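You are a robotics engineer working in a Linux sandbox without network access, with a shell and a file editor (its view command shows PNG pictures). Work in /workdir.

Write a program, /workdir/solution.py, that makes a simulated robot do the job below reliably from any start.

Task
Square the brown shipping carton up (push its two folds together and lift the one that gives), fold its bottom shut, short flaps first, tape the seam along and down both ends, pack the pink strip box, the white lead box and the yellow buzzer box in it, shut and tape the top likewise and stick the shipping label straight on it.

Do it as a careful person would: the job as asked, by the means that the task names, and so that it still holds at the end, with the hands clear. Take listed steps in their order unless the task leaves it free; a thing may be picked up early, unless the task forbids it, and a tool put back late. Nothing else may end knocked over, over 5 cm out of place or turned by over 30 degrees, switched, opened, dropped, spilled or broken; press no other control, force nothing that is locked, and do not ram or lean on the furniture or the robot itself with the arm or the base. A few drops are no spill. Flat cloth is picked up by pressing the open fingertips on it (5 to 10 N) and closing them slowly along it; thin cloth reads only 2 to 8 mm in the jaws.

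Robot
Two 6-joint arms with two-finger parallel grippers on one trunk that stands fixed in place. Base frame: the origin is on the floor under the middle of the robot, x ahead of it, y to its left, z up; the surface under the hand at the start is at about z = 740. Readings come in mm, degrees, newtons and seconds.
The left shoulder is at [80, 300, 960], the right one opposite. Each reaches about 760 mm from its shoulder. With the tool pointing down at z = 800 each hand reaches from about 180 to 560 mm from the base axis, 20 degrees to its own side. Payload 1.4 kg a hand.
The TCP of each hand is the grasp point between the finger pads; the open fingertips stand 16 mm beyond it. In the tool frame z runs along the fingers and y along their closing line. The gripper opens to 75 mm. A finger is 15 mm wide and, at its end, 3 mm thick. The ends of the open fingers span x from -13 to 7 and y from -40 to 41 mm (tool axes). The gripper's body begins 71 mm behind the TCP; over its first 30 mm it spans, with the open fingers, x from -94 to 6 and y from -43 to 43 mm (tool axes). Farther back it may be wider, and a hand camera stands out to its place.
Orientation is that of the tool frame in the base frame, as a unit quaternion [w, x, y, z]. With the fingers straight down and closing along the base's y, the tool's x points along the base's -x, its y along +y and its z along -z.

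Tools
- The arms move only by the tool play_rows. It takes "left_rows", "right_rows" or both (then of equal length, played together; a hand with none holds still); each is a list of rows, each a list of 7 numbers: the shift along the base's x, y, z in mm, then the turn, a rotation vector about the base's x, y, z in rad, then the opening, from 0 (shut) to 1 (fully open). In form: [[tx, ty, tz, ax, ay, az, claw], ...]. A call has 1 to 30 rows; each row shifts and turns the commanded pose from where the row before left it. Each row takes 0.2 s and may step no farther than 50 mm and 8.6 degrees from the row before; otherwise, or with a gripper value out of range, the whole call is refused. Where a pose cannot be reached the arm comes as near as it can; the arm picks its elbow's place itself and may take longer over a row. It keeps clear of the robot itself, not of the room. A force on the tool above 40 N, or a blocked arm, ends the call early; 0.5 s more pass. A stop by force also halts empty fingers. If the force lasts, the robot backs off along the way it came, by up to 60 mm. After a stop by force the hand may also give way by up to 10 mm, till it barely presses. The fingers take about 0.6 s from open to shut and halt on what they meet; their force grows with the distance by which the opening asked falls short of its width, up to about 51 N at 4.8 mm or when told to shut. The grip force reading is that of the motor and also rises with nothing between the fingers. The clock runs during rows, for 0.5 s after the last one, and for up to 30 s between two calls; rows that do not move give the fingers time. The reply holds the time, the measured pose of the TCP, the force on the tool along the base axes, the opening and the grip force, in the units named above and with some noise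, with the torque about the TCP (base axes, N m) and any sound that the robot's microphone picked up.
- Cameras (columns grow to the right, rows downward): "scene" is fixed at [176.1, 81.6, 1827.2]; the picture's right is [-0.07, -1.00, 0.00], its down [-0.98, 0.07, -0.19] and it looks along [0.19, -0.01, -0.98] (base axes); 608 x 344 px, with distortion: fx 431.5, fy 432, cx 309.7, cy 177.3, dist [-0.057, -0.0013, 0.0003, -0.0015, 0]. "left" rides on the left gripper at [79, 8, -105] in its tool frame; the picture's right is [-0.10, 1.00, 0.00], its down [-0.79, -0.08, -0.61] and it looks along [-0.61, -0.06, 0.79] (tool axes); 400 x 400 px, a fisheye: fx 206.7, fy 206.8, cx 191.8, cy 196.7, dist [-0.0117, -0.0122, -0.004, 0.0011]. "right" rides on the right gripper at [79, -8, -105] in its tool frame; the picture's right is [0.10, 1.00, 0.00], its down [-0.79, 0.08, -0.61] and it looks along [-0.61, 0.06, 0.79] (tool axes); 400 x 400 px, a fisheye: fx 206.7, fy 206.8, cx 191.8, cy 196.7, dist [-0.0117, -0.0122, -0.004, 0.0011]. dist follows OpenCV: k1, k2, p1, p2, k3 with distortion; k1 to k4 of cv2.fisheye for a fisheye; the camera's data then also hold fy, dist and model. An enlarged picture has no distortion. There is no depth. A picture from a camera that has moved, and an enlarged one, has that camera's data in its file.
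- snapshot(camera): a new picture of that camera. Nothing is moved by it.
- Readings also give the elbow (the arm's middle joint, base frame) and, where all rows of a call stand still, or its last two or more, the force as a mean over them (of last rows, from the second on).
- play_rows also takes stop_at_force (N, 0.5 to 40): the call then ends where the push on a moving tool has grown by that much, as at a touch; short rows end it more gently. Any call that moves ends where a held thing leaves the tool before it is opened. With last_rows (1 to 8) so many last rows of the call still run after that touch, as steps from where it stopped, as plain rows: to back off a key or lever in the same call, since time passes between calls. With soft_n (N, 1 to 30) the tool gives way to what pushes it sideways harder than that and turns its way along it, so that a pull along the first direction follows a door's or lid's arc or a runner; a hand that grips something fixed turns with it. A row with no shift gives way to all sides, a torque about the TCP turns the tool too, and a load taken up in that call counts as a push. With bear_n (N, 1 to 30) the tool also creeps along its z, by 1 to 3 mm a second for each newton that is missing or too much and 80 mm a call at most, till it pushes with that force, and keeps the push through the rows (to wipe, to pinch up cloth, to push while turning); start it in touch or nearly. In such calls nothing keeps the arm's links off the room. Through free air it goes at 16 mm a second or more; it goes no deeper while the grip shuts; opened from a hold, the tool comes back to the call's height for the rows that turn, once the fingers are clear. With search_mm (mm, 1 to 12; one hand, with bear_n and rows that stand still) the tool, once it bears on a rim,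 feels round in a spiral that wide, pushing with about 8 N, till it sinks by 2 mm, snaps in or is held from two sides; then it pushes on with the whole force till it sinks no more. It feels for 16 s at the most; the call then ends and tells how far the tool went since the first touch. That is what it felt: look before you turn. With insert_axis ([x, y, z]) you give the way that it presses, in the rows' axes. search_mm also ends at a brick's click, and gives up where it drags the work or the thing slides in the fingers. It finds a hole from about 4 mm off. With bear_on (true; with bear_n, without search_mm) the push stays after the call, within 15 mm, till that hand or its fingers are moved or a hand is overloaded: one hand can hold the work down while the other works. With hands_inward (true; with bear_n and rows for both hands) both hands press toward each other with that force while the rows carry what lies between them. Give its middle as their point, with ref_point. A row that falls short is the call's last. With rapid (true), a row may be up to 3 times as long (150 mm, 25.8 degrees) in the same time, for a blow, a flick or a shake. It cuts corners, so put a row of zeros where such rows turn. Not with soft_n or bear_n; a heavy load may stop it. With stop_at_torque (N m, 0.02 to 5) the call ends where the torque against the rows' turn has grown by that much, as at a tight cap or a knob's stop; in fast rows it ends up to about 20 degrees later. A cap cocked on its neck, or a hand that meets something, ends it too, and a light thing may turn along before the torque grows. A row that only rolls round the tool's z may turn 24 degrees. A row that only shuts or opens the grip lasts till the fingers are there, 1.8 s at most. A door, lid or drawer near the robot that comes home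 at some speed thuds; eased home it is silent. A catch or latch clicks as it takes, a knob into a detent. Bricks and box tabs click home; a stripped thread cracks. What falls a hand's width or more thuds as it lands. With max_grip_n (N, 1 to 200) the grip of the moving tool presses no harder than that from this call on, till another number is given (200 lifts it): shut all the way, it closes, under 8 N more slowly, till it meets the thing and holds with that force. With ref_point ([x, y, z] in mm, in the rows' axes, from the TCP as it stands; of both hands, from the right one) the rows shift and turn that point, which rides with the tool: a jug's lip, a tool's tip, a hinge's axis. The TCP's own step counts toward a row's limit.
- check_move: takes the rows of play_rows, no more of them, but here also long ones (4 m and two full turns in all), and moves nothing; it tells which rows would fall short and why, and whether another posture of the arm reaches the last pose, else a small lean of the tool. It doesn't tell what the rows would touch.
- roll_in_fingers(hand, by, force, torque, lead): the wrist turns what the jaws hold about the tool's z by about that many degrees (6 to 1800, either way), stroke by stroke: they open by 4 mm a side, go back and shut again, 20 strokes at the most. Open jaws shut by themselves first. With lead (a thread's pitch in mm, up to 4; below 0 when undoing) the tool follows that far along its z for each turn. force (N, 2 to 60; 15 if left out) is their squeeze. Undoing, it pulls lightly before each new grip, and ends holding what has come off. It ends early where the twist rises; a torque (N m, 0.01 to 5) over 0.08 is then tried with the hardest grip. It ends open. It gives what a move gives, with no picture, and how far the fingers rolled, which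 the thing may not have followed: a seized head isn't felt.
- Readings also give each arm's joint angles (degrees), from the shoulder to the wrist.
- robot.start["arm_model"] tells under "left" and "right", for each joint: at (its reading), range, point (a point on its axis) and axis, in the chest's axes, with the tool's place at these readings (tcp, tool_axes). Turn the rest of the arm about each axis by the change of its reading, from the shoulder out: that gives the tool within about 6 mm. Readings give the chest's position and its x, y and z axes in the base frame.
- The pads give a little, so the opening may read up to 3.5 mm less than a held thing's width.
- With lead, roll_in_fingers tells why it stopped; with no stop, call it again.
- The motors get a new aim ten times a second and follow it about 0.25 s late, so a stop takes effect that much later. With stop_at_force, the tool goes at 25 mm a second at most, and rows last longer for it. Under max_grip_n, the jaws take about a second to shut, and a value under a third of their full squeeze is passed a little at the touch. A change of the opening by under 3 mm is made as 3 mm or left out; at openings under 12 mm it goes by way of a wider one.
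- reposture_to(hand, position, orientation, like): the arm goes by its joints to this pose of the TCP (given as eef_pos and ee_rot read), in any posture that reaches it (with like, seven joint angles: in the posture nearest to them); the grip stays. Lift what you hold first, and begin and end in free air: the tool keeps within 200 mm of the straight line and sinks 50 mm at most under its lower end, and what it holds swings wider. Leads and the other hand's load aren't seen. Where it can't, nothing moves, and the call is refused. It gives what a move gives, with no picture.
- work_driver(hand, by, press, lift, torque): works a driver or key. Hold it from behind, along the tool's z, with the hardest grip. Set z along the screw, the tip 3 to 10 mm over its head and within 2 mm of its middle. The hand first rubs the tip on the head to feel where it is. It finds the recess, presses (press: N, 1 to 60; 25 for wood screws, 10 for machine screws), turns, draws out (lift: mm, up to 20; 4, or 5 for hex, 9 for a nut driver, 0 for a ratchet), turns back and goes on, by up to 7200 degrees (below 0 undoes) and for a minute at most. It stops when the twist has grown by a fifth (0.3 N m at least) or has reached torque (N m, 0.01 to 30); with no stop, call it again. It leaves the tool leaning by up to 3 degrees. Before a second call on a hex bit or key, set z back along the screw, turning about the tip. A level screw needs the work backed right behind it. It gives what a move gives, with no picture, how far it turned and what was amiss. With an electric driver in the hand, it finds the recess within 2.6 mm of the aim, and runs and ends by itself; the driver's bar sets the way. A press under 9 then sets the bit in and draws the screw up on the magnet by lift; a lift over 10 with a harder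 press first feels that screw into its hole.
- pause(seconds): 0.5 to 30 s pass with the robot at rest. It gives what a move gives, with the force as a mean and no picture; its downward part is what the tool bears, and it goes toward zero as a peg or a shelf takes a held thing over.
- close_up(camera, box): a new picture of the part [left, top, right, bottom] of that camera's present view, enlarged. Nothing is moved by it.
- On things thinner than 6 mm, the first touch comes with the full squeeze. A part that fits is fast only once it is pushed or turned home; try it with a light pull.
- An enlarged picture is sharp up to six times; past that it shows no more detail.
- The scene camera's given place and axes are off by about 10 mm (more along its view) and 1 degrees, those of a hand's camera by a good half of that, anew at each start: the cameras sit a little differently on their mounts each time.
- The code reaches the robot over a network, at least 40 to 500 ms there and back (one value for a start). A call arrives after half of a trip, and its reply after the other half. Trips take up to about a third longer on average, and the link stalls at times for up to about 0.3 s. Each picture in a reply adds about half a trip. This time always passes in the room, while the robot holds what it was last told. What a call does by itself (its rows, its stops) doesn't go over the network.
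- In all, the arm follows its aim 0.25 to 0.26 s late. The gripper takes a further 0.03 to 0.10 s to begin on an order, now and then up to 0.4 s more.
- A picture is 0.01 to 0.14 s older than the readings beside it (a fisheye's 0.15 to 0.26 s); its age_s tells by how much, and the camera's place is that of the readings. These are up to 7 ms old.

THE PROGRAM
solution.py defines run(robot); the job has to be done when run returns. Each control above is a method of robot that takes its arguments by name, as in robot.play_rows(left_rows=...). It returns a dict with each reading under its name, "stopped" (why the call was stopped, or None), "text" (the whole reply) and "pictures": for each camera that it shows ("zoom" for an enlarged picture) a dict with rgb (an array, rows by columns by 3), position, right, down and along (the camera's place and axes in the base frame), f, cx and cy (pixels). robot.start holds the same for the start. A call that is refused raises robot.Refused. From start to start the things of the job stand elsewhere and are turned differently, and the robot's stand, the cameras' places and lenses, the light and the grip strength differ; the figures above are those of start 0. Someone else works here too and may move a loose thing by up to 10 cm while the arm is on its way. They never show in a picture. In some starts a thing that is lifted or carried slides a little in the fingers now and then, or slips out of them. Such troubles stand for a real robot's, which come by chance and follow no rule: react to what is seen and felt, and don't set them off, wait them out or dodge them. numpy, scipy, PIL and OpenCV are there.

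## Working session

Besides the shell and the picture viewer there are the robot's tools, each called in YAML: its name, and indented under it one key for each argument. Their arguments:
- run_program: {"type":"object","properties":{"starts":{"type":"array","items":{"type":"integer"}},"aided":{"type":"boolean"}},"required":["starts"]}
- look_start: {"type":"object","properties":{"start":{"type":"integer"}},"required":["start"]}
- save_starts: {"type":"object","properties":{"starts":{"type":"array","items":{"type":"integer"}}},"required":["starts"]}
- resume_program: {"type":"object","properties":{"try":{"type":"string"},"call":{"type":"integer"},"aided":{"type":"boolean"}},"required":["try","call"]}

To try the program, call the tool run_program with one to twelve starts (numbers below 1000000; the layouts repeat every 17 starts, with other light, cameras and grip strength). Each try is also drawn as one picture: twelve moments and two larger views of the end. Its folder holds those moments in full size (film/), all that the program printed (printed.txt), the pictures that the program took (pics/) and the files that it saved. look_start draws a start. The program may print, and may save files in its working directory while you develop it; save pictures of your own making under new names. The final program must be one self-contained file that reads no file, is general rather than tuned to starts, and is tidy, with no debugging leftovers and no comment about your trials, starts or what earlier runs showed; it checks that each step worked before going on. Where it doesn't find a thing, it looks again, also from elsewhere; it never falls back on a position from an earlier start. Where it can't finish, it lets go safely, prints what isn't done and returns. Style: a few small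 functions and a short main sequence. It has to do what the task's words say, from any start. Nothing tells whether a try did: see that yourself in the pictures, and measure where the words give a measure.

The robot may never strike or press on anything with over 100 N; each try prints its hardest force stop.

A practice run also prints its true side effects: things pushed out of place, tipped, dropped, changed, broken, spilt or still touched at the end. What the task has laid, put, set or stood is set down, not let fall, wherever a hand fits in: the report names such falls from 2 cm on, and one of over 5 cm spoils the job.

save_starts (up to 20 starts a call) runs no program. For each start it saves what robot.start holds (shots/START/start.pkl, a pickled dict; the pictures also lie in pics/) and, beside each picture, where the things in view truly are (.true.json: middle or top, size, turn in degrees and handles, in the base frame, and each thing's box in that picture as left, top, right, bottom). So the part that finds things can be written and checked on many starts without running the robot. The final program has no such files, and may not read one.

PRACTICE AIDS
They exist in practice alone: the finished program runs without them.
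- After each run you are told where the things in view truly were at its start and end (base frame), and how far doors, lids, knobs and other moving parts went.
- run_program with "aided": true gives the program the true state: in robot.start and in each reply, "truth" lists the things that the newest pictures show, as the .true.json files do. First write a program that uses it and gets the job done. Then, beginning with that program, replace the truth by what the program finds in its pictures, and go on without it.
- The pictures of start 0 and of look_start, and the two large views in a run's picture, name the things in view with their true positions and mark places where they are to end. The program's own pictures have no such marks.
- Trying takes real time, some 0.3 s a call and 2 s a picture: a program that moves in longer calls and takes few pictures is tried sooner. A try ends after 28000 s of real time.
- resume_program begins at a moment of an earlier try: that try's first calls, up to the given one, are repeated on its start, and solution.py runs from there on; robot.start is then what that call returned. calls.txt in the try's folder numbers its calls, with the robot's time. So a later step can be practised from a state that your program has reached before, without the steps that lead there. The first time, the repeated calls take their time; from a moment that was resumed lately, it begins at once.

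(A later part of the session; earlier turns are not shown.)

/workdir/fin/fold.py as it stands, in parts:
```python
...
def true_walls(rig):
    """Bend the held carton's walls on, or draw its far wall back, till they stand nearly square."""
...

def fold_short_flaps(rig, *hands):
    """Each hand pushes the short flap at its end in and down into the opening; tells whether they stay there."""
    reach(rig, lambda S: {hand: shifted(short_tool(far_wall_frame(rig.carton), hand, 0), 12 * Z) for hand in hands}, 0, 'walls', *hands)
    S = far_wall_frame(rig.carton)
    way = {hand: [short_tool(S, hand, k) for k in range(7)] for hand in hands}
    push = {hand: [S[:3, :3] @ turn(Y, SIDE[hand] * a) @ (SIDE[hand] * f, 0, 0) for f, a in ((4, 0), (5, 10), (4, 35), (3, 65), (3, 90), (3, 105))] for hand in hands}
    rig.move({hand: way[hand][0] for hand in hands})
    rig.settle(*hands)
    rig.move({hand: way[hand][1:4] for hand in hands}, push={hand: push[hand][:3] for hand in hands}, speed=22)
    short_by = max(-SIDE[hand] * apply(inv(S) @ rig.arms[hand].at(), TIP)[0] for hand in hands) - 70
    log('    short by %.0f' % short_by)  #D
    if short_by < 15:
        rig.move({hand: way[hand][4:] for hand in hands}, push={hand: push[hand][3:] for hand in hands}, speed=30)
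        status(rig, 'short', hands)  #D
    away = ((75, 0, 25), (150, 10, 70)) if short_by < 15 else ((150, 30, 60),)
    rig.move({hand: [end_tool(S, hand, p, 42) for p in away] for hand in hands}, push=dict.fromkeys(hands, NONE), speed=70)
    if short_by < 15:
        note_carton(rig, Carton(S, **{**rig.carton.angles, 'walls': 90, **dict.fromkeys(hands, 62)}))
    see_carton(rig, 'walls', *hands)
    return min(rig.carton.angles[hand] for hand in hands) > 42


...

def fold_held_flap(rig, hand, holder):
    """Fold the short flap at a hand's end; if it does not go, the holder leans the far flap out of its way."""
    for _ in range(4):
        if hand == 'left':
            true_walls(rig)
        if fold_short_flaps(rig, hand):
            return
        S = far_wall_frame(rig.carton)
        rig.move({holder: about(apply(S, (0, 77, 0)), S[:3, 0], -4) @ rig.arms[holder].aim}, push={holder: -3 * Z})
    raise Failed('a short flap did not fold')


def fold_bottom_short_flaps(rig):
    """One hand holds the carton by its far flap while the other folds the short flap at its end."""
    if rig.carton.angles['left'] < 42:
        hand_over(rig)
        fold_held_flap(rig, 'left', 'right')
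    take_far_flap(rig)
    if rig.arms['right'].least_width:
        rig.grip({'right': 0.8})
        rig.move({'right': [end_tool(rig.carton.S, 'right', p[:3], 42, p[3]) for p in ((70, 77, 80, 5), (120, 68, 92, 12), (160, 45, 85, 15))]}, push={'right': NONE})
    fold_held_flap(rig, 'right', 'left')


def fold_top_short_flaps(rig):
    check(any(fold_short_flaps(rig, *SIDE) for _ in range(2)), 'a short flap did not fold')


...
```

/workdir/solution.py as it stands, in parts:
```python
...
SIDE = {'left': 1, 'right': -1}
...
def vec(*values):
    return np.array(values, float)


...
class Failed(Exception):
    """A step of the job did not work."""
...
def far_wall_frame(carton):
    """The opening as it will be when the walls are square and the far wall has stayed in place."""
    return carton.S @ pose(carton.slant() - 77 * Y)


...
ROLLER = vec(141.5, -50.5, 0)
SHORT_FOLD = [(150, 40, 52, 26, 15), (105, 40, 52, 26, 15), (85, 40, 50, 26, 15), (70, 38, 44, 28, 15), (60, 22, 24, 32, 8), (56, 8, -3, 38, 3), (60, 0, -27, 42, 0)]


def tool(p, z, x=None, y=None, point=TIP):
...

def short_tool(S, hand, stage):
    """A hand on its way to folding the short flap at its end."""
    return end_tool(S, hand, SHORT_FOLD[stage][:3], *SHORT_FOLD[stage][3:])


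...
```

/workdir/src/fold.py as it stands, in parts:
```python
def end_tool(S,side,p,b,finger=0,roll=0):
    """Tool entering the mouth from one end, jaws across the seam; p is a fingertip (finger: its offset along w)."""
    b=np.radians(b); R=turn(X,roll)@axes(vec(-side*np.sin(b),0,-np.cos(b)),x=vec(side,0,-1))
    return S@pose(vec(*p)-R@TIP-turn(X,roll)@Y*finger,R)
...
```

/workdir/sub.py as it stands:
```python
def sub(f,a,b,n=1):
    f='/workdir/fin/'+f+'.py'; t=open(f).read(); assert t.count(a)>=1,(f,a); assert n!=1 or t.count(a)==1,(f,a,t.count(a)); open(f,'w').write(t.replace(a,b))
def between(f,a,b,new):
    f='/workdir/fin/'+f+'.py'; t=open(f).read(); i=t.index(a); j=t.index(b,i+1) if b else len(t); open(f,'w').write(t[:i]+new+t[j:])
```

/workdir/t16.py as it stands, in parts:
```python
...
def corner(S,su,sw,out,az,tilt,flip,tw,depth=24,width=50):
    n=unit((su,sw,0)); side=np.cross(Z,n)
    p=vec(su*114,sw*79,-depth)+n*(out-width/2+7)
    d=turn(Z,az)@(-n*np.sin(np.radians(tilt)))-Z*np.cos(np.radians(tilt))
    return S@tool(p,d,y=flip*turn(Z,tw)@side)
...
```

```bash
cd /workdir && grep -n "" runs/133_start120/log.txt | sed -n 1,62p | cut -c1-190
```

```text
1:== 2 fold_bottom_short_flaps call 217 t302
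2:   #12 t311 slr [393.4  26.8 918. ] yaw -0.6 tip 0 w=41 n=0 f=0 l=0 r=0 fit 0.08 | off [-1.6 -0.8] -0.4 f-4 tip 4
3:   flap t322 r at [445.5 -83.8 969.6] err [ 1.6 -0.9 -4.3] 0.4deg F [5.7 1.  1.2] w 2.6
4:   #13 t328 slr [386.5  21.2 918. ] yaw -0.6 tip 0 w=44 n=0 f=0 l=0 r=0 fit 0.21 | off [-0.9 -3.8] 0.1  tip 2
5:   #14 t342 slr [367.5  -9.  918. ] yaw -0.7 tip 0 w=72 n=0 f=0 l=0 r=0 fit 0.22 | off [-0.4 -3. ] 0.1  tip 2
6:   #15 t355 slr [366.7 -17.1 918. ] yaw -0.7 tip 0 w=78 n=0 f=0 l=0 r=0 fit 0.23 | off [ 0.7 -3. ] 0.4  tip 1
7:     spy  16 [365.9 -14.1 919.2] yaw -1.1 tip 1 w=79 n=0 f=1 l=1 r=-1 L [-127.   37.   66.] [-3.  1. -2.] R [56. 76. 41.] [ 2. -1.  2.]
8:     spy  17 [365.7 -14.1 919.2] yaw -1.0 tip 1 w=79 n=0 f=1 l=1 r=-1 L [-134.   38.   62.] [ 4. -1.  2.] R [56. 76. 41.] [ 2. -0.  3.]
9:     spy  18 [365.7 -14.1 919.2] yaw -1.0 tip 1 w=79 n=0 f=1 l=1 r=-1 L [-131.   36.   62.] [-1.  0. -2.] R [56. 76. 41.] [2. 0. 0.]
10:     spy  19 [365.7 -14.1 919.2] yaw -1.0 tip 1 w=79 n=0 f=1 l=1 r=-1 L [-130.   38.   66.] [-1. -0. -2.] R [56. 76. 41.] [1. 0. 1.]
11:   #20 t363 slr [366.1 -17.6 918. ] yaw -0.6 tip 0 w=77 n=0 f=0 l=1 r=0 fit 0.25 | off [ 0.5 -3.5] 0.4  tip 1
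12:     spy  21 [365.4 -14.  919.1] yaw -0.9 tip 1 w=79 n=0 f=1 l=1 r=-1 L [-131.   35.   53.] [ 2. -0.  1.] R [57. 76. 41.] [ 2. -0.  1.]
13:     spy  22 [365.3 -14.  919.1] yaw -0.9 tip 1 w=79 n=0 f=1 l=1 r=-1 L [-128.   40.   54.] [ 5. -2.  2.] R [57. 76. 41.] [ 1. -0.  1.]
14:     spy  23 [365.2 -14.1 919. ] yaw -0.9 tip 1 w=79 n=0 f=1 l=1 r=-1 L [-128.   39.   54.] [ 4. -0.  2.] R [57. 76. 41.] [ 1. -1.  1.]
15:     spy  24 [365.2 -13.9 918.9] yaw -1.0 tip 1 w=79 n=0 f=1 l=1 r=-1 L [-130.   37.   53.] [ 4. -2.  1.] R [57. 76. 41.] [ 1. -0.  1.]
16:     spy  25 [365.  -14.4 919.1] yaw -1.0 tip 1 w=80 n=0 f=1 l=4 r=-1 L [-115.   40.   55.] [-4.  4. -2.] R [56. 77. 40.] [1. 0. 2.]
17:     spy  26 [363.  -32.  918.6] yaw -0.8 tip 1 w=93 n=0 f=0 l=9 r=-1 L [-114.   41.   55.] [-3.  4. -2.] R [39. 78. 41.] [ 1. -1.  2.]
18:     spy  27 [365.8 -51.  917.7] yaw -1.0 tip 0 w=106 n=0 f=-1 l=12 r=-1 L [-116.   36.   53.] [-5.  6. -2.] R [22. 76. 41.] [ 2. -2.  2.]
19:     spy  28 [368.2 -59.3 917.7] yaw -2.2 tip 0 w=110 n=0 f=-2 l=12 r=-1 L [-116.   24.   43.] [-5.  9. -0.] R [17. 75. 41.] [ 3. -5.  2.]
20:     spy  29 [368.1 -60.  917.6] yaw -2.2 tip 0 w=110 n=0 f=-2 l=12 r=-1 L [-115.   18.   37.] [-1.  8.  6.] R [17. 75. 41.] [ 3. -5.  1.]
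21:    short by 19
22:     spy  30 [366.9 -33.6 918.6] yaw -2.2 tip 1 w=91 n=0 f=0 l=3 r=-1 L [-114.   24.   45.] [-0. -1. -4.] R [42. 78. 41.] [ 2. -1.  2.]
23:     spy  31 [367.4 -17.1 917.6] yaw -1.9 tip 0 w=79 n=0 f=-0 l=1 r=-1 L [-135.   27.   60.] [-5. -0. -2.] R [56. 77. 41.] [ 2. -1.  1.]
24:   #32 t384 slr [368.7 -20.2 918. ] yaw -1.8 tip 0 w=78 n=0 f=0 l=2 r=0 fit 0.30 | off [ 1.4 -3.2] 0.1  tip 0
25:     spy  33 [368.1 -15.2 917.7] yaw -0.9 tip 0 w=79 n=0 f=-3 l=1 r=-1 L [-127.   38.   65.] [ 4. -0.  2.] R [59. 80. 41.] [-5. -1. -0.]
26:     spy  34 [368.1 -15.2 917.7] yaw -0.9 tip 0 w=79 n=0 f=-3 l=1 r=-1 L [-133.   44.   65.] [ 4. -1.  2.] R [59. 80. 41.] [-5. -1. -1.]
27:     spy  35 [368.1 -15.2 917.7] yaw -0.9 tip 0 w=79 n=0 f=-3 l=1 r=-1 L [-129.   41.   65.] [-0.  1. -2.] R [59. 80. 40.] [-5.  0. -1.]
28:   #36 t392 slr [369.9 -19.3 918. ] yaw -0.5 tip 0 w=77 n=0 f=0 l=2 r=0 fit 0.31 | off [ 1.8 -4.1] 0.4  tip 0
29:     spy  37 [368.1 -15.2 917.7] yaw -1.0 tip 0 w=79 n=0 f=-3 l=1 r=-1 L [-130.   37.   53.] [ 4. -1.  2.] R [59. 80. 41.] [-4. -1. -0.]
30:     spy  38 [368.2 -15.2 917.6] yaw -1.0 tip 0 w=79 n=0 f=-3 l=1 r=-1 L [-129.   41.   54.] [ 5. -0.  2.] R [59. 80. 41.] [-5.  0. -0.]
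31:     spy  39 [368.2 -15.2 917.6] yaw -1.0 tip 0 w=79 n=0 f=-3 l=1 r=-1 L [-130.   41.   54.] [ 0.  0. -2.] R [59. 80. 41.] [-4. -0.  0.]
32:     spy  40 [368.2 -15.3 917.7] yaw -1.0 tip 0 w=79 n=0 f=-3 l=1 r=-1 L [-131.   39.   54.] [-1. -0. -2.] R [59. 80. 41.] [-5. -2.  0.]
33:     spy  41 [368.4 -16.  917.8] yaw -1.0 tip 0 w=79 n=0 f=-3 l=4 r=-1 L [-115.   38.   56.] [-5.  3. -2.] R [59. 80. 41.] [-4. -1. -1.]
34:     spy  42 [367.7 -35.8 918.1] yaw -0.9 tip 1 w=93 n=0 f=-3 l=8 r=-1 L [-114.   40.   55.] [-4.  4. -3.] R [40. 81. 41.] [-4. -2. -1.]
35:     spy  43 [372.6 -60.5 918.7] yaw -1.2 tip 1 w=110 n=0 f=-2 l=11 r=-1 L [-117.   29.   53.] [-5.  6. -2.] R [17. 76. 40.] [-2. -2.  0.]
36:     spy  44 [378.4 -74.9 917.5] yaw -1.4 tip 0 w=120 n=0 f=-4 l=11 r=-1 L [-115.   16.   45.] [-3.  7. -1.] R [ 5. 71. 41.] [-4. -3. -0.]
37:     spy  45 [383.2 -81.5 918.1] yaw -1.4 tip 1 w=126 n=0 f=-3 l=8 r=-1 L [-115.    4.   32.] [-0.  2.  2.] R [-2. 66. 41.] [-4. -2. -0.]
38:    short by 0
39:     spy  46 [385.4 -84.9 917.7] yaw -1.1 tip 0 w=129 n=0 f=-3 l=8 r=-1 L [-113.   -0.   28.] [-1.  1.  4.] R [-4. 64. 40.] [-4. -3. -0.]
40:     spy  47 [384.8 -84.6 917.4] yaw -1.1 tip 0 w=128 n=0 f=-4 l=8 r=-1 L [-111.  -12.    6.] [-0.  2.  4.] R [-4. 65. 40.] [-5. -3.  0.]
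41:     spy  48 [385.4 -85.  917.3] yaw -1.2 tip 0 w=129 n=0 f=-4 l=8 r=-1 L [-107.  -19.   -8.] [0. 2. 7.] R [-5. 64. 41.] [-5. -3. -0.]
42:     spy  49 [386.2 -85.8 917.2] yaw -1.4 tip 0 w=130 n=0 f=-4 l=8 r=-1 L [-116.  -29.  -31.] [-2.  1.  5.] R [-5. 64. 41.] [-4. -3. -0.]
43:   short t414 l at [360.1  43.5 896. ] err [-8.5  6.7 -4.9] 2.7deg F [-2.3  1.1  4.6] w 0.0
44:     spy  50 [377.  -69.2 920. ] yaw -1.5 tip 2 w=115 n=0 f=-1 l=3 r=-1 L [-104.  -18.   11.] [-1.  0. -2.] R [10. 72. 41.] [-3. -3. -0.]
45:     spy  51 [370.6 -35.1 920.1] yaw -1.5 tip 2 w=89 n=0 f=-1 l=2 r=-1 L [-114.    1.   46.] [ 1. -0. -2.] R [44. 79. 41.] [-4. -2.  0.]
46:     spy  52 [370.6 -31.  919.9] yaw -1.5 tip 2 w=86 n=0 f=-1 l=2 r=-1 L [-144.    5.   68.] [-0. -1. -2.] R [48. 79. 41.] [-3. -2.  1.]
47:   #53 t421 slr [367.1 -32.6 918. ] yaw -1.6 tip 0 w=89 n=0 f=0 l=5 r=0 fit 0.18 | off [-3.4 -1.5] -0.2  tip 2
48:     spy  54 [373.8 -25.2 920.5] yaw -1.0 tip 3 w=85 n=0 f=-3 l=2 r=-1 L [-138.   28.   62.] [ 4. -0.  2.] R [50. 81. 41.] [-3.  1.  0.]
49:     spy  55 [373.7 -25.2 920.4] yaw -1.0 tip 3 w=85 n=0 f=-3 l=2 r=-1 L [-145.   35.   62.] [ 0.  1. -2.] R [50. 82. 41.] [-5. -1. -0.]
50:     spy  56 [373.7 -25.2 920.4] yaw -1.0 tip 3 w=85 n=0 f=-3 l=2 r=-1 L [-141.   33.   64.] [ 0.  1. -3.] R [50. 81. 41.] [-4. -1. -1.]
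51:   #57 t431 slr [366.5 -28.2 918. ] yaw -2.1 tip 0 w=89 n=0 f=0 l=2 r=0 fit 0.11 | off [-7.1 -3. ] -1.1  tip 3
52:     spy  58 [373.7 -25.2 920.4] yaw -1.0 tip 3 w=85 n=0 f=-4 l=2 r=-1 L [-142.   30.   53.] [ 2. -2.  2.] R [50. 81. 41.] [-4. -1.  1.]
53:     spy  59 [373.7 -25.2 920.4] yaw -1.0 tip 3 w=85 n=0 f=-4 l=2 r=-1 L [-145.   36.   54.] [-1. -0.  0.] R [50. 82. 42.] [-3. -0. -1.]
54:     spy  60 [373.6 -25.2 920.4] yaw -1.0 tip 3 w=85 n=0 f=-4 l=2 r=-1 L [-144.   34.   49.] [-1.  0. -1.] R [50. 82. 41.] [-4. -0.  0.]
55:     spy  61 [373.6 -25.2 920.4] yaw -1.0 tip 3 w=85 n=0 f=-4 l=2 r=-1 L [-145.   34.   49.] [ 2. -0. -0.] R [50. 82. 41.] [-4. -1.  1.]
56:     spy  62 [373.6 -25.2 920.4] yaw -1.0 tip 3 w=85 n=0 f=-4 l=2 r=-1 L [-127.   35.   56.] [-4.  2. -1.] R [50. 81. 41.] [-5. -0.  0.]
57:     spy  63 [373.  -36.  920.4] yaw -0.9 tip 3 w=93 n=0 f=-4 l=6 r=-1 L [-118.   35.   55.] [-3.  4. -2.] R [39. 82. 41.] [-3. -0.  0.]
58:     spy  64 [377.6 -59.7 920.2] yaw -0.7 tip 3 w=111 n=0 f=-4 l=9 r=-1 L [-118.   24.   54.] [-5.  6. -2.] R [16. 76. 41.] [-2.  0.  0.]
59:     spy  65 [386.  -74.4 920.2] yaw -1.0 tip 3 w=123 n=0 f=-3 l=8 r=-1 L [-114.    8.   42.] [-5.  4. -1.] R [ 1. 68. 41.] [-2. -2.  1.]
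60:     spy  66 [388.4 -77.8 920.2] yaw -1.1 tip 3 w=126 n=0 f=-3 l=7 r=-1 L [-112.   -1.   31.] [-1.  3.  1.] R [-2. 66. 41.] [-2. -1.  0.]
61:    short by -5
62:     spy  67 [389.4 -79.1 920. ] yaw -1.1 tip 3 w=128 n=0 f=-3 l=7 r=-1 L [-110.   -5.   24.] [-1.  1.  4.] R [-3. 65. 41.] [-2. -2.  1.]
```

```bash
cd /workdir && python3 - <<'E'
from sub import *
sub('hands','''def short_tool(S, hand, stage):
    """A hand on its way to folding the short flap at its end."""
    return end_tool(S, hand, SHORT_FOLD[stage][:3], *SHORT_FOLD[stage][3:])''','''def short_tool(S, hand, stage, cornered=0):
    """A hand on its way to folding the short flap at its end; cornered moves it toward the flap's far upper corner."""
    return end_tool(S, hand, SHORT_FOLD[stage][:3] + cornered * SHORT_ASIDE[stage] * vec(0, 20, 9), *SHORT_FOLD[stage][3:])''')
sub('hands','''(60, 0, -27, 42, 0)]
''','''(60, 0, -27, 42, 0)]
SHORT_ASIDE = (1, 1, 1, 0.8, 0.4, 0, 0)
''')
sub('fold','def fold_short_flaps(rig, *hands):','def fold_short_flaps(rig, hands, cornered=0):')
sub('fold','short_tool(far_wall_frame(rig.carton), hand, 0), 12 * Z)','short_tool(far_wall_frame(rig.carton), hand, 0, cornered), 12 * Z)')
sub('fold','[short_tool(S, hand, k) for k in range(7)]','[short_tool(S, hand, k, cornered) for k in range(7)]')
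between('fold','def fold_held_flap','def fold_bottom_short_flaps','''def fold_held_flap(rig, hand):
    """Fold the short flap at a hand's end; where the walls give instead, push nearer to the corner that is held."""
    for cornered in (0, 1, 1.2, 1.2):
        if hand == 'left':
            true_walls(rig)
        if fold_short_flaps(rig, [hand], cornered):
            return
    raise Failed('a short flap did not fold')


''')
sub('fold',"fold_held_flap(rig, 'left', 'right')","fold_held_flap(rig, 'left')")
sub('fold',"fold_held_flap(rig, 'right', 'left')","fold_held_flap(rig, 'right')")
sub('fold',"fold_short_flaps(rig, *SIDE)","fold_short_flaps(rig, SIDE)")
E
grep -n "def fold_held_flap" -A12 fin/fold.py; cat sub.py; bash d.sh 1 3 132_start120 2
cat >> solution.py <<'E'
_f=fold_short_flaps
def fold_short_flaps(rig,hands,cornered=0):
    global FILM
    FILM=5 if cornered else 0
    r=_f(rig,hands,cornered); FILM=0; return r
E
```

```text
231:def fold_held_flap(rig, hand):
232-    """Fold the short flap at a hand's end; where the walls give instead, push nearer to the corner that is held."""
233-    for cornered in (0, 1, 1.2, 1.2):
234-        if hand == 'left':
235-            true_walls(rig)
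236-        if fold_short_flaps(rig, [hand], cornered):
237-            return
238-    raise Failed('a short flap did not fold')
239-
240-
241-def fold_bottom_short_flaps(rig):
242-    """One hand holds the carton by its far flap while the other folds the short flap at its end."""
243-    if rig.carton.angles['left'] < 42:
def sub(f,a,b,n=1):
    f='/workdir/fin/'+f+'.py'; t=open(f).read(); assert t.count(a)>=1,(f,a); assert n!=1 or t.count(a)==1,(f,a,t.count(a)); open(f,'w').write(t.replace(a,b))
def between(f,a,b,new):
    f='/workdir/fin/'+f+'.py'; t=open(f).read(); i=t.index(a); j=t.index(b,i+1) if b else len(t); open(f,'w').write(t[:i]+new+t[j:])
resume at call 217
```

resume_program:
  try: "132_start120"
  call: 217
  aided: true

```text
start 120: the program ran to its end; ended at 517 s after 165 calls; force stops 0; side effects: none; picture: runs/134_start120/film.png
truly, at the start (base frame, mm): brown shipping carton middle [414.0, 28.0, 742.0], turned -85.0 degrees; pink strip box middle [407.0, 228.0, 758.0], turned -69.0 degrees; brown shipping carton inside top [370.0, 24.0, 818.0], turned -85.0 degrees; white lead box middle [397.0, 392.0, 759.0], turned -108.0 degrees; yellow buzzer box middle [522.0, 283.0, 757.0], turned -89.0 degrees; shipping label middle [536.0, -283.0, 815.0], turned -85.0 degrees; brown shipping carton left bottom flap middle [327.0, 56.0, 748.0], turned to 0.0 degrees (shut 90.0, open 0.0); brown shipping carton left wall middle [412.0, 63.0, 748.0], turned to 2.0 degrees (shut 90.0, open 0.0); brown shipping carton front bottom flap middle [326.0, 21.0, 742.0], turned to 0.0 degrees (shut 90.0, open 0.0); brown shipping carton left top flap middle [496.0, 69.0, 748.0], turned to 0.0 degrees (shut 90.0, open 0.0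); brown shipping carton front top flap middle [503.0, 35.0, 742.0], turned to 0.0 degrees (shut 90.0, open 0.0); red tape gun middle [537.0, -466.0, 769.0], turned 0.0 degrees; label feeder middle [562.0, -281.0, 777.0], turned -85.0 degrees; brown shipping carton back bottom flap middle [338.0, -129.0, 751.0], turned to 0.0 degrees (shut 90.0, open 0.0); brown shipping carton back wall middle [426.0, -122.0, 751.0], turned to 178.0 degrees (shut 90.0, open 0.0); brown shipping carton back top flap middle [515.0, -115.0, 751.0], turned to 0.0 degrees (shut 90.0, open 0.0)
truly, at the end (base frame, mm): brown shipping carton middle [336.0, -72.0, 866.0], turned -88.0 degrees; pink strip box middle [348.0, 492.0, 758.0], turned 1.0 degrees; brown shipping carton inside top [412.0, -70.0, 911.0], turned -88.0 degrees; white lead box middle [397.0, 392.0, 759.0], turned -108.0 degrees; yellow buzzer box middle [493.0, 373.0, 757.0], turned 1.0 degrees; shipping label middle [536.0, -283.0, 815.0], turned -85.0 degrees; brown shipping carton front bottom flap middle [363.0, -71.0, 943.0], turned to 46.4 degrees (shut 90.0, open 0.0); brown shipping carton back bottom flap middle [462.0, -69.0, 944.0], turned to 46.3 degrees (shut 90.0, open 0.0); brown shipping carton left wall middle [410.0, 42.0, 866.0], turned to 89.7 degrees (shut 90.0, open 0.0); brown shipping carton right bottom flap middle [415.0, -144.0, 915.0], turned to 86.8 degrees (shut 90.0, open 0.0); brown shipping carton left bottom flap middle [410.0, 4.0, 915.0], turned to 86.8 degrees (shut 90.0, open 0.0); brown shipping carton right wall middle [416.0, -182.0, 866.0], turned to 89.7 degrees (shut 90.0, open 0.0); brown shipping carton back wall middle [489.0, -68.0, 866.0], turned to 90.3 degrees (shut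 90.0, open 0.0); brown shipping carton left top flap middle [410.0, 42.0, 782.0], turned to -0.7 degrees (shut 90.0, open 0.0); brown shipping carton right top flap middle [415.0, -182.0, 782.0], turned to -0.0 degrees (shut 90.0, open 0.0); brown shipping carton front top flap middle [336.0, -72.0, 778.0], turned to 1.2 degrees (shut 90.0, open 0.0)
truly, parts that move: brown shipping carton left bottom flap turns from 90 (shut) to 0 (open) degrees: 0 at the start, 0 to 121.2 on the way, 86.8 at the end; brown shipping carton left wall turns from 90 (shut) to 0 (open) degrees: 2 at the start, 2 to 127.1 on the way, 89.7 at the end; brown shipping carton front bottom flap turns from 90 (shut) to 0 (open) degrees: 0 at the start, -1.9 to 90.3 on the way, 46.4 at the end; brown shipping carton left top flap turns from 90 (shut) to 0 (open) degrees: 0 at the start, -0.9 to 0 on the way, -0.7 at the end; brown shipping carton front top flap turns from 90 (shut) to 0 (open) degrees: 0 at the start, -0.5 to 1.5 on the way, 1.2 at the end; brown shipping carton back bottom flap turns from 90 (shut) to 0 (open) degrees: 0 at the start, -2 to 89 on the way, 46.3 at the end; brown shipping carton back wall turns from 90 (shut) to 0 (open) degrees: 178 at the start, 52.9 to 178 on the way, 90.3 at the end; brown shipping carton back top flap turns from 90 (shut) to 0 (open) degrees: 0 at the start, -2.3 to 2.6 on the way, 2.6 at the end
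```

```bash
cd /workdir && cut -c1-170 runs/134_start120/log.txt | head -70
```

```text
== 2 fold_bottom_short_flaps call 217 t302
   #12 t309 slr [393.6  26.7 918. ] yaw -0.6 tip 0 w=42 n=0 f=0 l=0 r=0 fit 0.04 | off [-1.5 -0.9] -0.4 f-4 tip 4
   #13 t309 s [390.2  25.1 918. ] yaw -2.3 tip 0 w=45 n=0 f=0 l=0 r=0 fit 0.22 | off [-5.4 -2.6] -2.2 f-4 tip 4
MISHAP the carton is not as it should be call 223 
   #14 t331 sl [386.6  23.  918. ] yaw -0.2 tip 0 w=44 n=0 f=1 l=4 r=-3 fit 0.48 | off [-0.2  1.8] -0.9  tip 0
    gun score 1.84
   #15 t331 gun [ 533. -470.] 0 ['s', 'r']
    label score 2.45
   #16 t331 label [ 534. -287.] 4 err [-0.4  0.7] -0.4 ['s', 'r']
    yellow score 4.09 2.02 0.89
   #17 t331 yellow [498. 366.] 2 err [-0.6 -2.4] 1.4 ['s', 'l']
    pink score 4.49 1.76 -0.06
   #18 t331 pink [355. 488.] 0 err [ 0.5 -1.5] 0.0 ['s', 'l']
    white score 3.44 0.97 0.09
   #19 t331 white [404. 389.] 71 err [1.4 0. ] -0.0 ['s', 'l']
   #20 t346 sr [387.6  21.5 918. ] yaw 0.5 tip 0 w=44 n=0 f=1 l=4 r=-3 fit 0.34 | off [0.9 0.3] -0.2  tip 0
   flap t353 r at [444.3 -84.2 972.1] err [ 1.4  0.4 -1.8] 0.3deg F [ 5.  -0.4  1.9] w 2.6
   #21 t354 sr [388.5  17.5 918. ] yaw 0.5 tip 0 w=44 n=0 f=1 l=4 r=-3 fit 0.37 | off [ 1.7 -3.7] -0.0  tip 0
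   #22 t369 slr [371.7  -8.8 918. ] yaw -0.9 tip 0 w=70 n=0 f=0 l=0 r=0 fit 0.27 | off [ 0.3 -1.2] -0.3  tip 0
   #23 t383 slr [368.3 -27.3 918. ] yaw -1.2 tip 0 w=86 n=0 f=0 l=0 r=0 fit 0.28 | off [ 0.1 -2.1] -0.1  tip 0
   #24 t390 slr [367.7 -26.8 918. ] yaw -0.7 tip 0 w=85 n=0 f=0 l=3 r=0 fit 0.32 | off [-0.3 -1.7] 0.3  tip 0
    short by -1
   short t400 l at [365.8  37.  898.1] err [-2.5 -2.9 -2.8] 0.9deg F [ 0.  -2.3  5. ] w 0.0
   #25 t405 slr [365.6 -31.2 918. ] yaw -0.7 tip 0 w=86 n=0 f=0 l=65 r=0 fit 0.31 | off [ 2.1 -2.3] 0.0  tip 0
   #26 t411 slr [366.3 -31.2 918. ] yaw -1.1 tip 0 w=86 n=0 f=3 l=65 r=0 fit 0.29 | off [ 2.8 -2.6] -0.4  tip 0
   flap t416 l at [447.   71.4 975.6] err [-0.2  0.   0.7] 0.7deg F [-4.4  0.5  0.2] w 2.6
   #27 t423 slr [368.6 -29.3 918. ] yaw -2.2 tip 0 w=87 n=0 f=3 l=65 r=-5 fit 0.31 | off [ 2.2 -1.1] -0.7  tip 0
    short by -1
   short t436 r at [ 364.7 -102.6  898.7] err [-0.9  3.9 -2.2] 0.8deg F [0.  1.2 4. ] w 0.0
   #28 t441 slr [368.1 -29.8 918. ] yaw -1.8 tip 0 w=87 n=0 f=3 l=65 r=74 fit 0.37 | off [ 2.  -2.2] -0.6  tip 0
== 3 fold_long_flaps call 323 t441
site (0, 0, 0) worth 10
   #29 t448 slr [404.1 -53.8 918. ] yaw 0.3 tip 0 w=87 n=0 f=3 l=65 r=74 fit 0.35 | off [ 1.1 -1.6] -0.8  tip 1
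   #30 t459 slr [405.5 -55.4 918. ] yaw 0.2 tip 0 w=87 n=0 f=3 l=65 r=74 fit 0.37 | off [ 0.8 -1.9] -0.7  tip 0
   bridge t465 r at [362.7  -6.6 923.5] err [-1.9 -3.6 -9.6] 2.4deg F [-0.6  0.3  6.3] w 0.0
   far t474 l at [429.2  48.5 938. ] err [ 0.3 -0.3 -0.5] 1.1deg F [1.  0.5 4.1] w 2.6
   #31 t483 slr [409.4 -54.4 918. ] yaw 0.3 tip 0 w=87 n=2 f=69 l=89 r=89 fit 0.34 | off [-0.3 -0.5] -0.4  tip 0
    near 15 6 [-24.3   9.9  57.6]
    near 18 4 [-24.   13.1  56.7]
    near 18 5 [-23.7  13.4  56.1]
    near 20 7 [-23.8  15.3  57. ]
    near 22 8 [-23.9  16.9  55. ]
    near 31 9 [-23.9  26.9  52.6]
    near 42 9 [-24.2  37.6  47.1]
    near 49 8 [-24.2  42.8  42.2]
    near 50 8 [-24.6  43.3  41. ]
    near 49 9 [-24.8  42.6  42.1]
    near 49 11 [-24.4  42.   41.2]
    near 49 12 [-24.   41.8  40.6]
    near 49 12 [-24.3  42.2  40.7]
    near 49 12 [-24.3  42.2  40.7]
   #32 t505 slr [410.3 -56.8 918. ] yaw 0.9 tip 0 w=87 n=65 f=62 l=89 r=89 fit 0.23 | off [-0.7 -3.2] -0.1 n+17 f-8 tip 0
   #33 t516 slr [414.8 -77.6 918. ] yaw 1.8 tip 0 w=87 n=48 f=46 l=89 r=89 fit 0.26 | off [ 1.4 -4. ] 0.9  tip 0
DONE t516
call 382
```

```bash
cd /workdir && cat >> solution.py <<'E'
FAIR_FIT=0.0; LAST=2
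E
grep -n "FAIR_FIT" fin/*.py | head
```

```text
fin/world.py:15:FAIR_FIT = 0.06
fin/world.py:140:    if fit <= FAIR_FIT and len(views) > 1:
fin/world.py:144:    check(fit > FAIR_FIT, 'the carton is not as it should be')
fin/world.py:157:        if fit > 2 * FAIR_FIT:
```

resume_program:
  try: "132_start120"
  call: 217
  aided: true

```text
start 120: the program ran to its end; ended at 1490 s after 1329 calls; force stops 1, the hardest at 96 N; side effects: none; picture: runs/135_start120/film.png
truly, at the start (base frame, mm): brown shipping carton middle [414.0, 28.0, 742.0], turned -85.0 degrees; pink strip box middle [407.0, 228.0, 758.0], turned -69.0 degrees; brown shipping carton inside top [370.0, 24.0, 818.0], turned -85.0 degrees; white lead box middle [397.0, 392.0, 759.0], turned -108.0 degrees; yellow buzzer box middle [522.0, 283.0, 757.0], turned -89.0 degrees; shipping label middle [536.0, -283.0, 815.0], turned -85.0 degrees; brown shipping carton left bottom flap middle [327.0, 56.0, 748.0], turned to 0.0 degrees (shut 90.0, open 0.0); brown shipping carton left wall middle [412.0, 63.0, 748.0], turned to 2.0 degrees (shut 90.0, open 0.0); brown shipping carton front bottom flap middle [326.0, 21.0, 742.0], turned to 0.0 degrees (shut 90.0, open 0.0); brown shipping carton left top flap middle [496.0, 69.0, 748.0], turned to 0.0 degrees (shut 90.0, open 0.0); brown shipping carton front top flap middle [503.0, 35.0, 742.0], turned to 0.0 degrees (shut 90.0, open 0.0); red tape gun middle [537.0, -466.0, 769.0], turned 0.0 degrees; label feeder middle [562.0, -281.0, 777.0], turned -85.0 degrees; brown shipping carton back bottom flap middle [338.0, -129.0, 751.0], turned to 0.0 degrees (shut 90.0, open 0.0); brown shipping carton back wall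 middle [426.0, -122.0, 751.0], turned to 178.0 degrees (shut 90.0, open 0.0); brown shipping carton back top flap middle [515.0, -115.0, 751.0], turned to 0.0 degrees (shut 90.0, open 0.0)
truly, at the end (base frame, mm): brown shipping carton middle [467.0, 399.0, 866.0], turned -135.0 degrees; pink strip box middle [348.0, 492.0, 758.0], turned 1.0 degrees; brown shipping carton inside top [520.0, 345.0, 911.0], turned -135.0 degrees; white lead box middle [391.0, 408.0, 759.0], turned -112.0 degrees; yellow buzzer box middle [532.0, 506.0, 757.0], turned 8.0 degrees; shipping label middle [536.0, -283.0, 815.0], turned -85.0 degrees; brown shipping carton right bottom flap middle [438.0, 263.0, 951.0], turned to 1.5 degrees (shut 90.0, open 0.0); brown shipping carton front bottom flap middle [466.0, 400.0, 955.0], turned to -1.1 degrees (shut 90.0, open 0.0); brown shipping carton right wall middle [437.0, 263.0, 866.0], turned to 86.0 degrees (shut 90.0, open 0.0); brown shipping carton back bottom flap middle [567.0, 282.0, 955.0], turned to -1.1 degrees (shut 90.0, open 0.0); brown shipping carton left bottom flap middle [583.0, 408.0, 947.0], turned to 27.3 degrees (shut 90.0, open 0.0); brown shipping carton right top flap middle [437.0, 263.0, 781.0], turned to -0.4 degrees (shut 90.0, open 0.0); brown shipping carton front top flap middle [468.0, 397.0, 778.0], turned to 4.0 degrees (shut 90.0, open 0.0); brown shipping carton back wall middle [567.0, 283.0, 866.0], turned to 94.0 degrees (shut 90.0, open 0.0); brown shipping carton left wall middle [597.0, 419.0, 866.0], turned to 86.0 degrees (shut 90.0, open 0.0); label feeder middle [562.0, -281.0, 777.0], turned -85.0 degrees
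truly, parts that move: brown shipping carton left bottom flap turns from 90 (shut) to 0 (open) degrees: 0 at the start, 0 to 66.4 on the way, 27.3 at the end; brown shipping carton left wall turns from 90 (shut) to 0 (open) degrees: 2 at the start, 2 to 131 on the way, 86 at the end; brown shipping carton front bottom flap turns from 90 (shut) to 0 (open) degrees: 0 at the start, -5.2 to 0.1 on the way, -1.1 at the end; brown shipping carton left top flap turns from 90 (shut) to 0 (open) degrees: 0 at the start, -0.9 to 1.3 on the way, 0.3 at the end; brown shipping carton front top flap turns from 90 (shut) to 0 (open) degrees: 0 at the start, 0 to 16.3 on the way, 4 at the end; brown shipping carton back bottom flap turns from 90 (shut) to 0 (open) degrees: 0 at the start, -2.8 to 5.8 on the way, -1.1 at the end; brown shipping carton back wall turns from 90 (shut) to 0 (open) degrees: 178 at the start, 49 to 178 on the way, 94 at the end; brown shipping carton back top flap turns from 90 (shut) to 0 (open) degrees: 0 at the start, -0.8 to 4 on the way, 0.2 at the end
```

```bash
cd /workdir && cut -c1-170 runs/135_start120/log.txt | head -50
```

```text
== 2 fold_bottom_short_flaps call 217 t302
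   #12 t310 slr [393.1  26.9 918. ] yaw -0.6 tip 0 w=41 n=0 f=0 l=0 r=0 fit 0.07 | off [-1.9 -0.7] -0.4 f-4 tip 4
   flap t319 r at [447.6 -82.1 970.9] err [ 4.1  0.8 -3. ] 0.3deg F [ 3.4 -0.9  4.4] w 2.6
   #13 t324 slr [391.2  23.7 918. ] yaw -0.6 tip 0 w=43 n=0 f=0 l=0 r=0 fit 0.18 | off [-1.4 -3.8] 0.1  tip 2
   #14 t339 slr [369.3  -7.2 918. ] yaw -0.8 tip 0 w=73 n=0 f=0 l=0 r=0 fit 0.20 | off [-0.8 -2.1] 0.2  tip 2
   #15 t354 slr [368.7 -14.  918. ] yaw -1.1 tip 0 w=79 n=0 f=0 l=0 r=0 fit 0.20 | off [-0.4 -1.9] 0.0  tip 2
   #16 t362 slr [368.6 -14.6 918. ] yaw -0.9 tip 0 w=78 n=0 f=0 l=2 r=0 fit 0.21 | off [-0.4 -2.4] 0.3  tip 2
    short by 17
   #17 t376 slr [371.8 -17.8 918. ] yaw -1.9 tip 0 w=79 n=0 f=0 l=3 r=0 fit 0.24 | off [ 1.4 -2.1] 0.2  tip 0
     spy  18 [370.2 -15.6 917. ] yaw -2.0 tip 0 w=80 n=0 f=-0 l=1 r=-1 L [-132.   58.   72.] [ 1.  2. -2.] R [56. 77. 44.] [ 2. -1.  3.]
     spy  19 [370.2 -15.4 917. ] yaw -2.0 tip 0 w=80 n=0 f=-0 l=1 r=-1 L [-137.   64.   75.] [ 1.  0. -1.] R [56. 77. 44.] [ 1. -2.  4.]
     spy  20 [370.2 -15.3 917. ] yaw -2.0 tip 0 w=80 n=0 f=-0 l=1 r=-1 L [-134.   63.   77.] [ 2. -0.  0.] R [56. 77. 44.] [ 2. -1.  4.]
     spy  21 [370.  -15.1 917. ] yaw -2.0 tip 0 w=80 n=0 f=-0 l=1 r=-1 L [-132.   62.   77.] [-2.  1. -2.] R [56. 77. 44.] [ 1. -1.  4.]
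   #22 t384 slr [371.  -18.6 918. ] yaw -1.5 tip 0 w=78 n=0 f=0 l=3 r=0 fit 0.26 | off [ 1.  -3.5] 0.5  tip 0
     spy  23 [370.  -15.1 917. ] yaw -1.9 tip 0 w=80 n=0 f=-0 l=1 r=-1 L [-133.   55.   58.] [ 4. -0.  1.] R [56. 77. 43.] [ 1. -2.  4.]
     spy  24 [369.8 -15.1 917. ] yaw -1.8 tip 0 w=80 n=0 f=-0 l=1 r=-1 L [-132.   59.   60.] [-1.  1. -3.] R [57. 77. 43.] [ 2. -2.  4.]
     spy  25 [369.7 -15.1 917. ] yaw -1.9 tip 0 w=80 n=0 f=-0 l=1 r=-1 L [-131.   61.   61.] [-0.  1. -2.] R [56. 77. 43.] [ 2. -1.  3.]
     spy  26 [369.6 -15.1 916.9] yaw -1.9 tip 0 w=80 n=0 f=-0 l=1 r=-1 L [-131.   61.   61.] [ 1. -1. -2.] R [56. 77. 43.] [ 2. -1.  3.]
     spy  27 [369.5 -14.8 916.9] yaw -2.0 tip 0 w=80 n=0 f=-0 l=2 r=-1 L [-108.   62.   65.] [-4.  4. -2.] R [56. 77. 43.] [ 1. -3.  3.]
     spy  28 [369.5 -14.8 916.8] yaw -1.9 tip 0 w=80 n=-0 f=-0 l=13 r=-1 L [-81.  67.  72.] [-3.  5.  0.] R [56. 77. 43.] [ 2. -2.  3.]
     spy  29 [369.5 -15.6 916.8] yaw -1.9 tip 0 w=80 n=-1 f=-0 l=6 r=-1 L [-42.  60.  65.] [-4.  2. -2.] R [55. 77. 43.] [ 1. -2.  4.]
     spy  30 [369.3 -15.6 916.9] yaw -1.9 tip 0 w=80 n=-1 f=-0 l=6 r=-1 L [-35.  45.  44.] [ 5. -2.  2.] R [56. 77. 43.] [ 2. -2.  3.]
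    short by -16
     spy  31 [369.4 -15.7 916.8] yaw -1.9 tip 0 w=80 n=-1 f=-0 l=6 r=-1 L [-38.  29.  28.] [ 2. -2.  1.] R [55. 77. 43.] [ 1. -1.  3.]
     spy  32 [369.4 -15.4 916.9] yaw -1.9 tip 0 w=80 n=-1 f=-0 l=6 r=-1 L [-41.  12.   1.] [ 4. -2.  2.] R [56. 77. 43.] [ 2. -2.  4.]
     spy  33 [372.3  -7.6 917. ] yaw -1.7 tip 0 w=74 n=-1 f=0 l=4 r=-1 L [-26.   5.  -6.] [-1. -0.  2.] R [63. 75. 43.] [ 2. -1.  4.]
     spy  34 [374.6  -1.1 917. ] yaw -1.7 tip 0 w=69 n=-1 f=0 l=4 r=-1 L [-34. -12. -39.] [-0. -1.  3.] R [70. 73. 43.] [ 2. -1.  4.]
   short t406 l at [364.6  46.  888.3] err [ -6.2   7.5 -12.6] 3.6deg F [-0.2 -0.9  3. ] w 0.0
     spy  35 [376.2   4.3 916.9] yaw -1.8 tip 0 w=66 n=-1 f=0 l=5 r=-1 L [-37.  -5.  27.] [ 0. -2. -2.] R [74. 71. 43.] [ 1. -2.  3.]
     spy  36 [378.6   9.3 916.8] yaw -1.7 tip 0 w=61 n=-1 f=0 l=3 r=-1 L [-87.   3.  65.] [ 0. -2. -2.] R [79. 69. 44.] [ 0. -1.  3.]
     spy  37 [380.1  11.3 916.8] yaw -1.8 tip 0 w=59 n=-1 f=0 l=3 r=-1 L [-96.   2.  72.] [ 0. -2. -3.] R [81. 68. 44.] [1. 0. 3.]
   #38 t413 slr [381.4   9.1 918. ] yaw -2.0 tip 0 w=59 n=0 f=0 l=4 r=0 fit 0.22 | off [ 1.3 -2.1] -0.1  tip 0
   #39 t429 slr [378.4 -66.1 918. ] yaw -1.7 tip 0 w=120 n=0 f=0 l=0 r=0 fit 0.27 | off [ 1.6 -2.4] 0.8 l-6 tip 0
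   #40 t438 slr [387.1 -92.3 918. ] yaw 0.1 tip 0 w=74 n=0 f=0 l=0 r=0 fit 0.29 | off [ 2.4 -0.7] 0.7 l-5 tip 0
   #41 t451 slr [ 397.9 -165.8  918. ] yaw -1.7 tip 0 w=125 n=0 f=0 l=0 r=0 fit 0.23 | off [ 1.6 -1.9] 1.2 l-5 tip 0
UNREACHABLE right [ 483.9 -265.2  973.9] (array([ -5.9,  37.6,  59. ,  88.1,  41.8, -97.1]), np.float64(-0.143647844747548))
   #42 t460 slr [ 403.6 -176.3  918. ] yaw 0.0 tip 0 w=78 n=0 f=0 l=0 r=0 fit 0.15 | off [-0.8  2.5] 0.7 l-5 tip 4
     spy  43 [ 404.8 -179.6  928.2] yaw -0.7 tip 4 w=78 n=-1 f=2 l=5 r=-1 L [-158.   49.   54.] [-4.  2. -2.] R [60. 77. 43.] [-1.  3. -2.]
     spy  44 [ 404.8 -180.   928.4] yaw -0.7 tip 4 w=78 n=-1 f=2 l=5 r=-1 L [-133.   60.   66.] [-6.  4. -2.] R [60. 77. 43.] [-1.  2. -2.]
     spy  45 [ 404.8 -180.1  928.4] yaw -0.7 tip 4 w=78 n=-1 f=2 l=5 r=-1 L [-144.   57.   60.] [ 4. -2.  2.] R [60. 77. 43.] [-2.  4. -2.]
     spy  46 [ 404.8 -180.4  928.4] yaw -0.7 tip 4 w=78 n=-1 f=2 l=5 r=-1 L [-143.   55.   59.] [ 3. -2.  2.] R [60. 77. 43.] [-2.  4. -2.]
     spy  47 [ 404.8 -180.7  928.4] yaw -0.7 tip 4 w=78 n=-1 f=2 l=5 r=-1 L [-141.   57.   56.] [ 2. -2.  1.] R [61. 77. 43.] [-2.  3. -2.]
   #48 t471 slr [ 404.3 -178.6  918. ] yaw 0.2 tip 0 w=77 n=0 f=0 l=9 r=0 fit 0.15 | off [-0.5  2.4] 0.9 l+4 tip 4
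     spy  49 [ 405.2 -181.6  928.6] yaw -0.6 tip 4 w=78 n=-1 f=2 l=5 r=-1 L [-139.   55.   38.] [ 6. -4.  3.] R [60. 77. 44.] [-1.  4. -2.]
     spy  50 [ 405.2 -181.7  928.6] yaw -0.6 tip 4 w=78 n=-1 f=2 l=5 r=-1 L [-139.   56.   45.] [ 3.  0. -1.] R [60. 77. 44.] [-1.  3. -1.]
     spy  51 [ 405.3 -181.9  928.6] yaw -0.7 tip 4 w=78 n=-1 f=2 l=5 r=-1 L [-139.   58.   50.] [-5.  3. -3.] R [60. 77. 44.] [-2.  3. -2.]
     spy  52 [ 405.4 -182.2  928.6] yaw -0.7 tip 4 w=78 n=-1 f=2 l=5 r=-1 L [-139.   57.   49.] [-5.  3. -3.] R [60. 77. 44.] [-1.  3. -2.]
UNREACHABLE left [ 462.6 -100.4  991.1] (array([-45.6,  60.5,  13.8,  76.9,  -8. ,  45.6]), np.float64(-9.696071355698612))
MISHAP the left hand cannot reach its place call 373 
     spy  53 [ 405.4 -182.3  928.6] yaw -0.6 tip 4 w=78 n=-1 f=2 l=5 r=-1 L [-139.   56.   50.] [-1.  2. -1.] R [60. 77. 44.] [-1.  4. -3.]
```

```bash
cd /workdir && grep -v "spy\|score\| gun \| label \| yellow \| pink \| white " runs/135_start120/log.txt | cut -c1-170 | sed -n 22,110p
```

```text
UNREACHABLE right [ 483.  -259.9  975.3] (array([ -5.7,  37.6,  59.2,  88.3,  43.3, -96.9]), np.float64(-0.2822328620325578))
UNREACHABLE right [ 482.8 -294.4 1051.6] (array([ -11.4,   28.3,   57.5,   89.8,   45.7, -104.8]), np.float64(-1.8056692716258738))
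UNREACHABLE right [ 468.1 -301.9 1052.9] (array([-11.5,  24.7,  61.1,  87.9,  42.2, -96.8]), np.float64(0.1138650537662329))
   #66 t504 sr [ 402.  -181.5  918. ] yaw -1.3 tip 0 w=78 n=-3 f=3 l=9 r=2 fit 0.41 | off [ 2.8 -1.1] -1.8 f+5 tip 0
camera right (0, 15, 80, 230) 10 0.97
UNREACHABLE right [ 479.  -282.1 1024.9] (array([ -8.3,  41.7,  40.1, 104.4,  41.6, -99.3]), np.float64(-16.414793229855036))
MISHAP the right hand cannot reach its place call 555 
   #137 t659 sr [ 217.1 -375.   918. ] yaw 12.2 tip 0 w=-11 n=-16 f=5 l=24 r=-10 fit -0.41 | off [-145.8 -517.8] 62.7 w-92 n-15 r-9 tip 0
camera right (-40, 15, 40, 280) 10 0.97
   #141 t676 sr [ 256.7 -244.4  918. ] yaw 1.6 tip 0 w=-1 n=-3 f=4 l=4 r=-1 fit -0.23 | off [-106.2 -387.2] 52.1 w-82 l-23 tip 0
STOP  [('left', '1', '22.0')] []
STOP  [('left', '1', '18.0')] []
STOP  [('left', '1', '18.0')] []
STOP  [('left', '1', '19.0')] []
STOP  [('left', '1', '16.0')] []
STOP  [('left', '1', '16.0')] []
STOP  [('left', '1', '14.0')] []
STOP  [('left', '1', '12.0')] []
STOP  [('left', '1', '10.0')] []
STOP  [('left', '1', '12.0')] []
STOP  [('left', '1', '16.0')] []
STOP  [('left', '1', '15.0')] []
STOP  [('left', '1', '15.0')] []
STOP  [('left', '1', '14.0')] []
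STOP  [('left', '1', '15.0')] []
STOP  [('left', '1', '13.0')] []
STOP  [('left', '1', '13.0')] []
STOP  [('left', '1', '12.0')] []
STOP  [('left', '1', '11.0')] []
STOP  [('left', '1', '11.0')] []
STOP  [('left', '1', '12.0')] []
STOP  [('left', '1', '12.0')] []
STOP  [('left', '1', '10.0')] []
STOP  [('left', '1', '17.0')] []
STOP  [('left', '1', '14.0')] []
STOP  [('left', '1', '12.0')] []
STOP  [('left', '1', '6.0')] []
STOP  [('left', '1', '16.0')] []
STOP stopped in row 2 (left hand): the arm was blocked (hand on the other arm); the commanded pose is now the measured one [('left', '1', '13.0')] []
UNREACHABLE left [ 375.3  -51.7 1005.8] (array([-62.3,  52.9,  31.4,  86. ,  45.7,  -5.8]), np.float64(2.0336165483187756))
STOP  [('left', '1', '26.0')] []
STOP  [('left', '1', '26.0')] []
STOP  [('left', '1', '26.0')] []
STOP  [('left', '1', '28.0')] []
STOP  [('left', '1', '27.0')] []
STOP  [('left', '1', '27.0')] []
STOP  [('left', '1', '26.0')] []
STOP  [('left', '1', '27.0')] []
STOP  [('left', '1', '27.0')] []
STOP  [('left', '1', '28.0')] []
STOP  [('left', '1', '27.0')] []
STOP  [('left', '1', '27.0')] []
STOP  [('left', '1', '28.0')] []
STOP  [('left', '1', '28.0')] []
STOP  [('left', '1', '27.0')] []
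STOP  [('left', '1', '27.0')] []
STOP  [('left', '1', '27.0')] []
STOP  [('left', '1', '27.0')] []
STOP  [('left', '1', '27.0')] []
STOP  [('left', '1', '27.0')] []
STOP  [('left', '1', '28.0')] []
STOP  [('left', '1', '26.0')] []
STOP  [('left', '1', '28.0')] []
STOP  [('left', '1', '27.0')] []
STOP  [('left', '1', '28.0')] []
STOP  [('left', '1', '27.0')] []
STOP  [('left', '1', '28.0')] []
STOP  [('left', '1', '27.0')] []
STOP  [('left', '1', '27.0')] []
STOP  [('left', '1', '27.0')] []
STOP  [('left', '1', '27.0')] []
STOP  [('left', '1', '27.0')] []
STOP  [('left', '1', '28.0')] []
STOP  [('left', '1', '27.0')] []
STOP  [('left', '1', '27.0')] []
STOP  [('left', '1', '27.0')] []
STOP  [('left', '1', '27.0')] []
STOP  [('left', '1', '27.0')] []
STOP  [('left', '1', '26.0')] []
STOP  [('left', '1', '28.0')] []
STOP  [('left', '1', '26.0')] []
STOP  [('left', '1', '26.0')] []
STOP  [('left', '1', '27.0')] []
STOP  [('left', '1', '28.0')] []
STOP  [('left', '1', '26.0')] []
STOP  [('left', '1', '27.0')] []
STOP  [('left', '1', '27.0')] []
STOP  [('left', '1', '27.0')] []
STOP  [('left', '1', '26.0')] []
```

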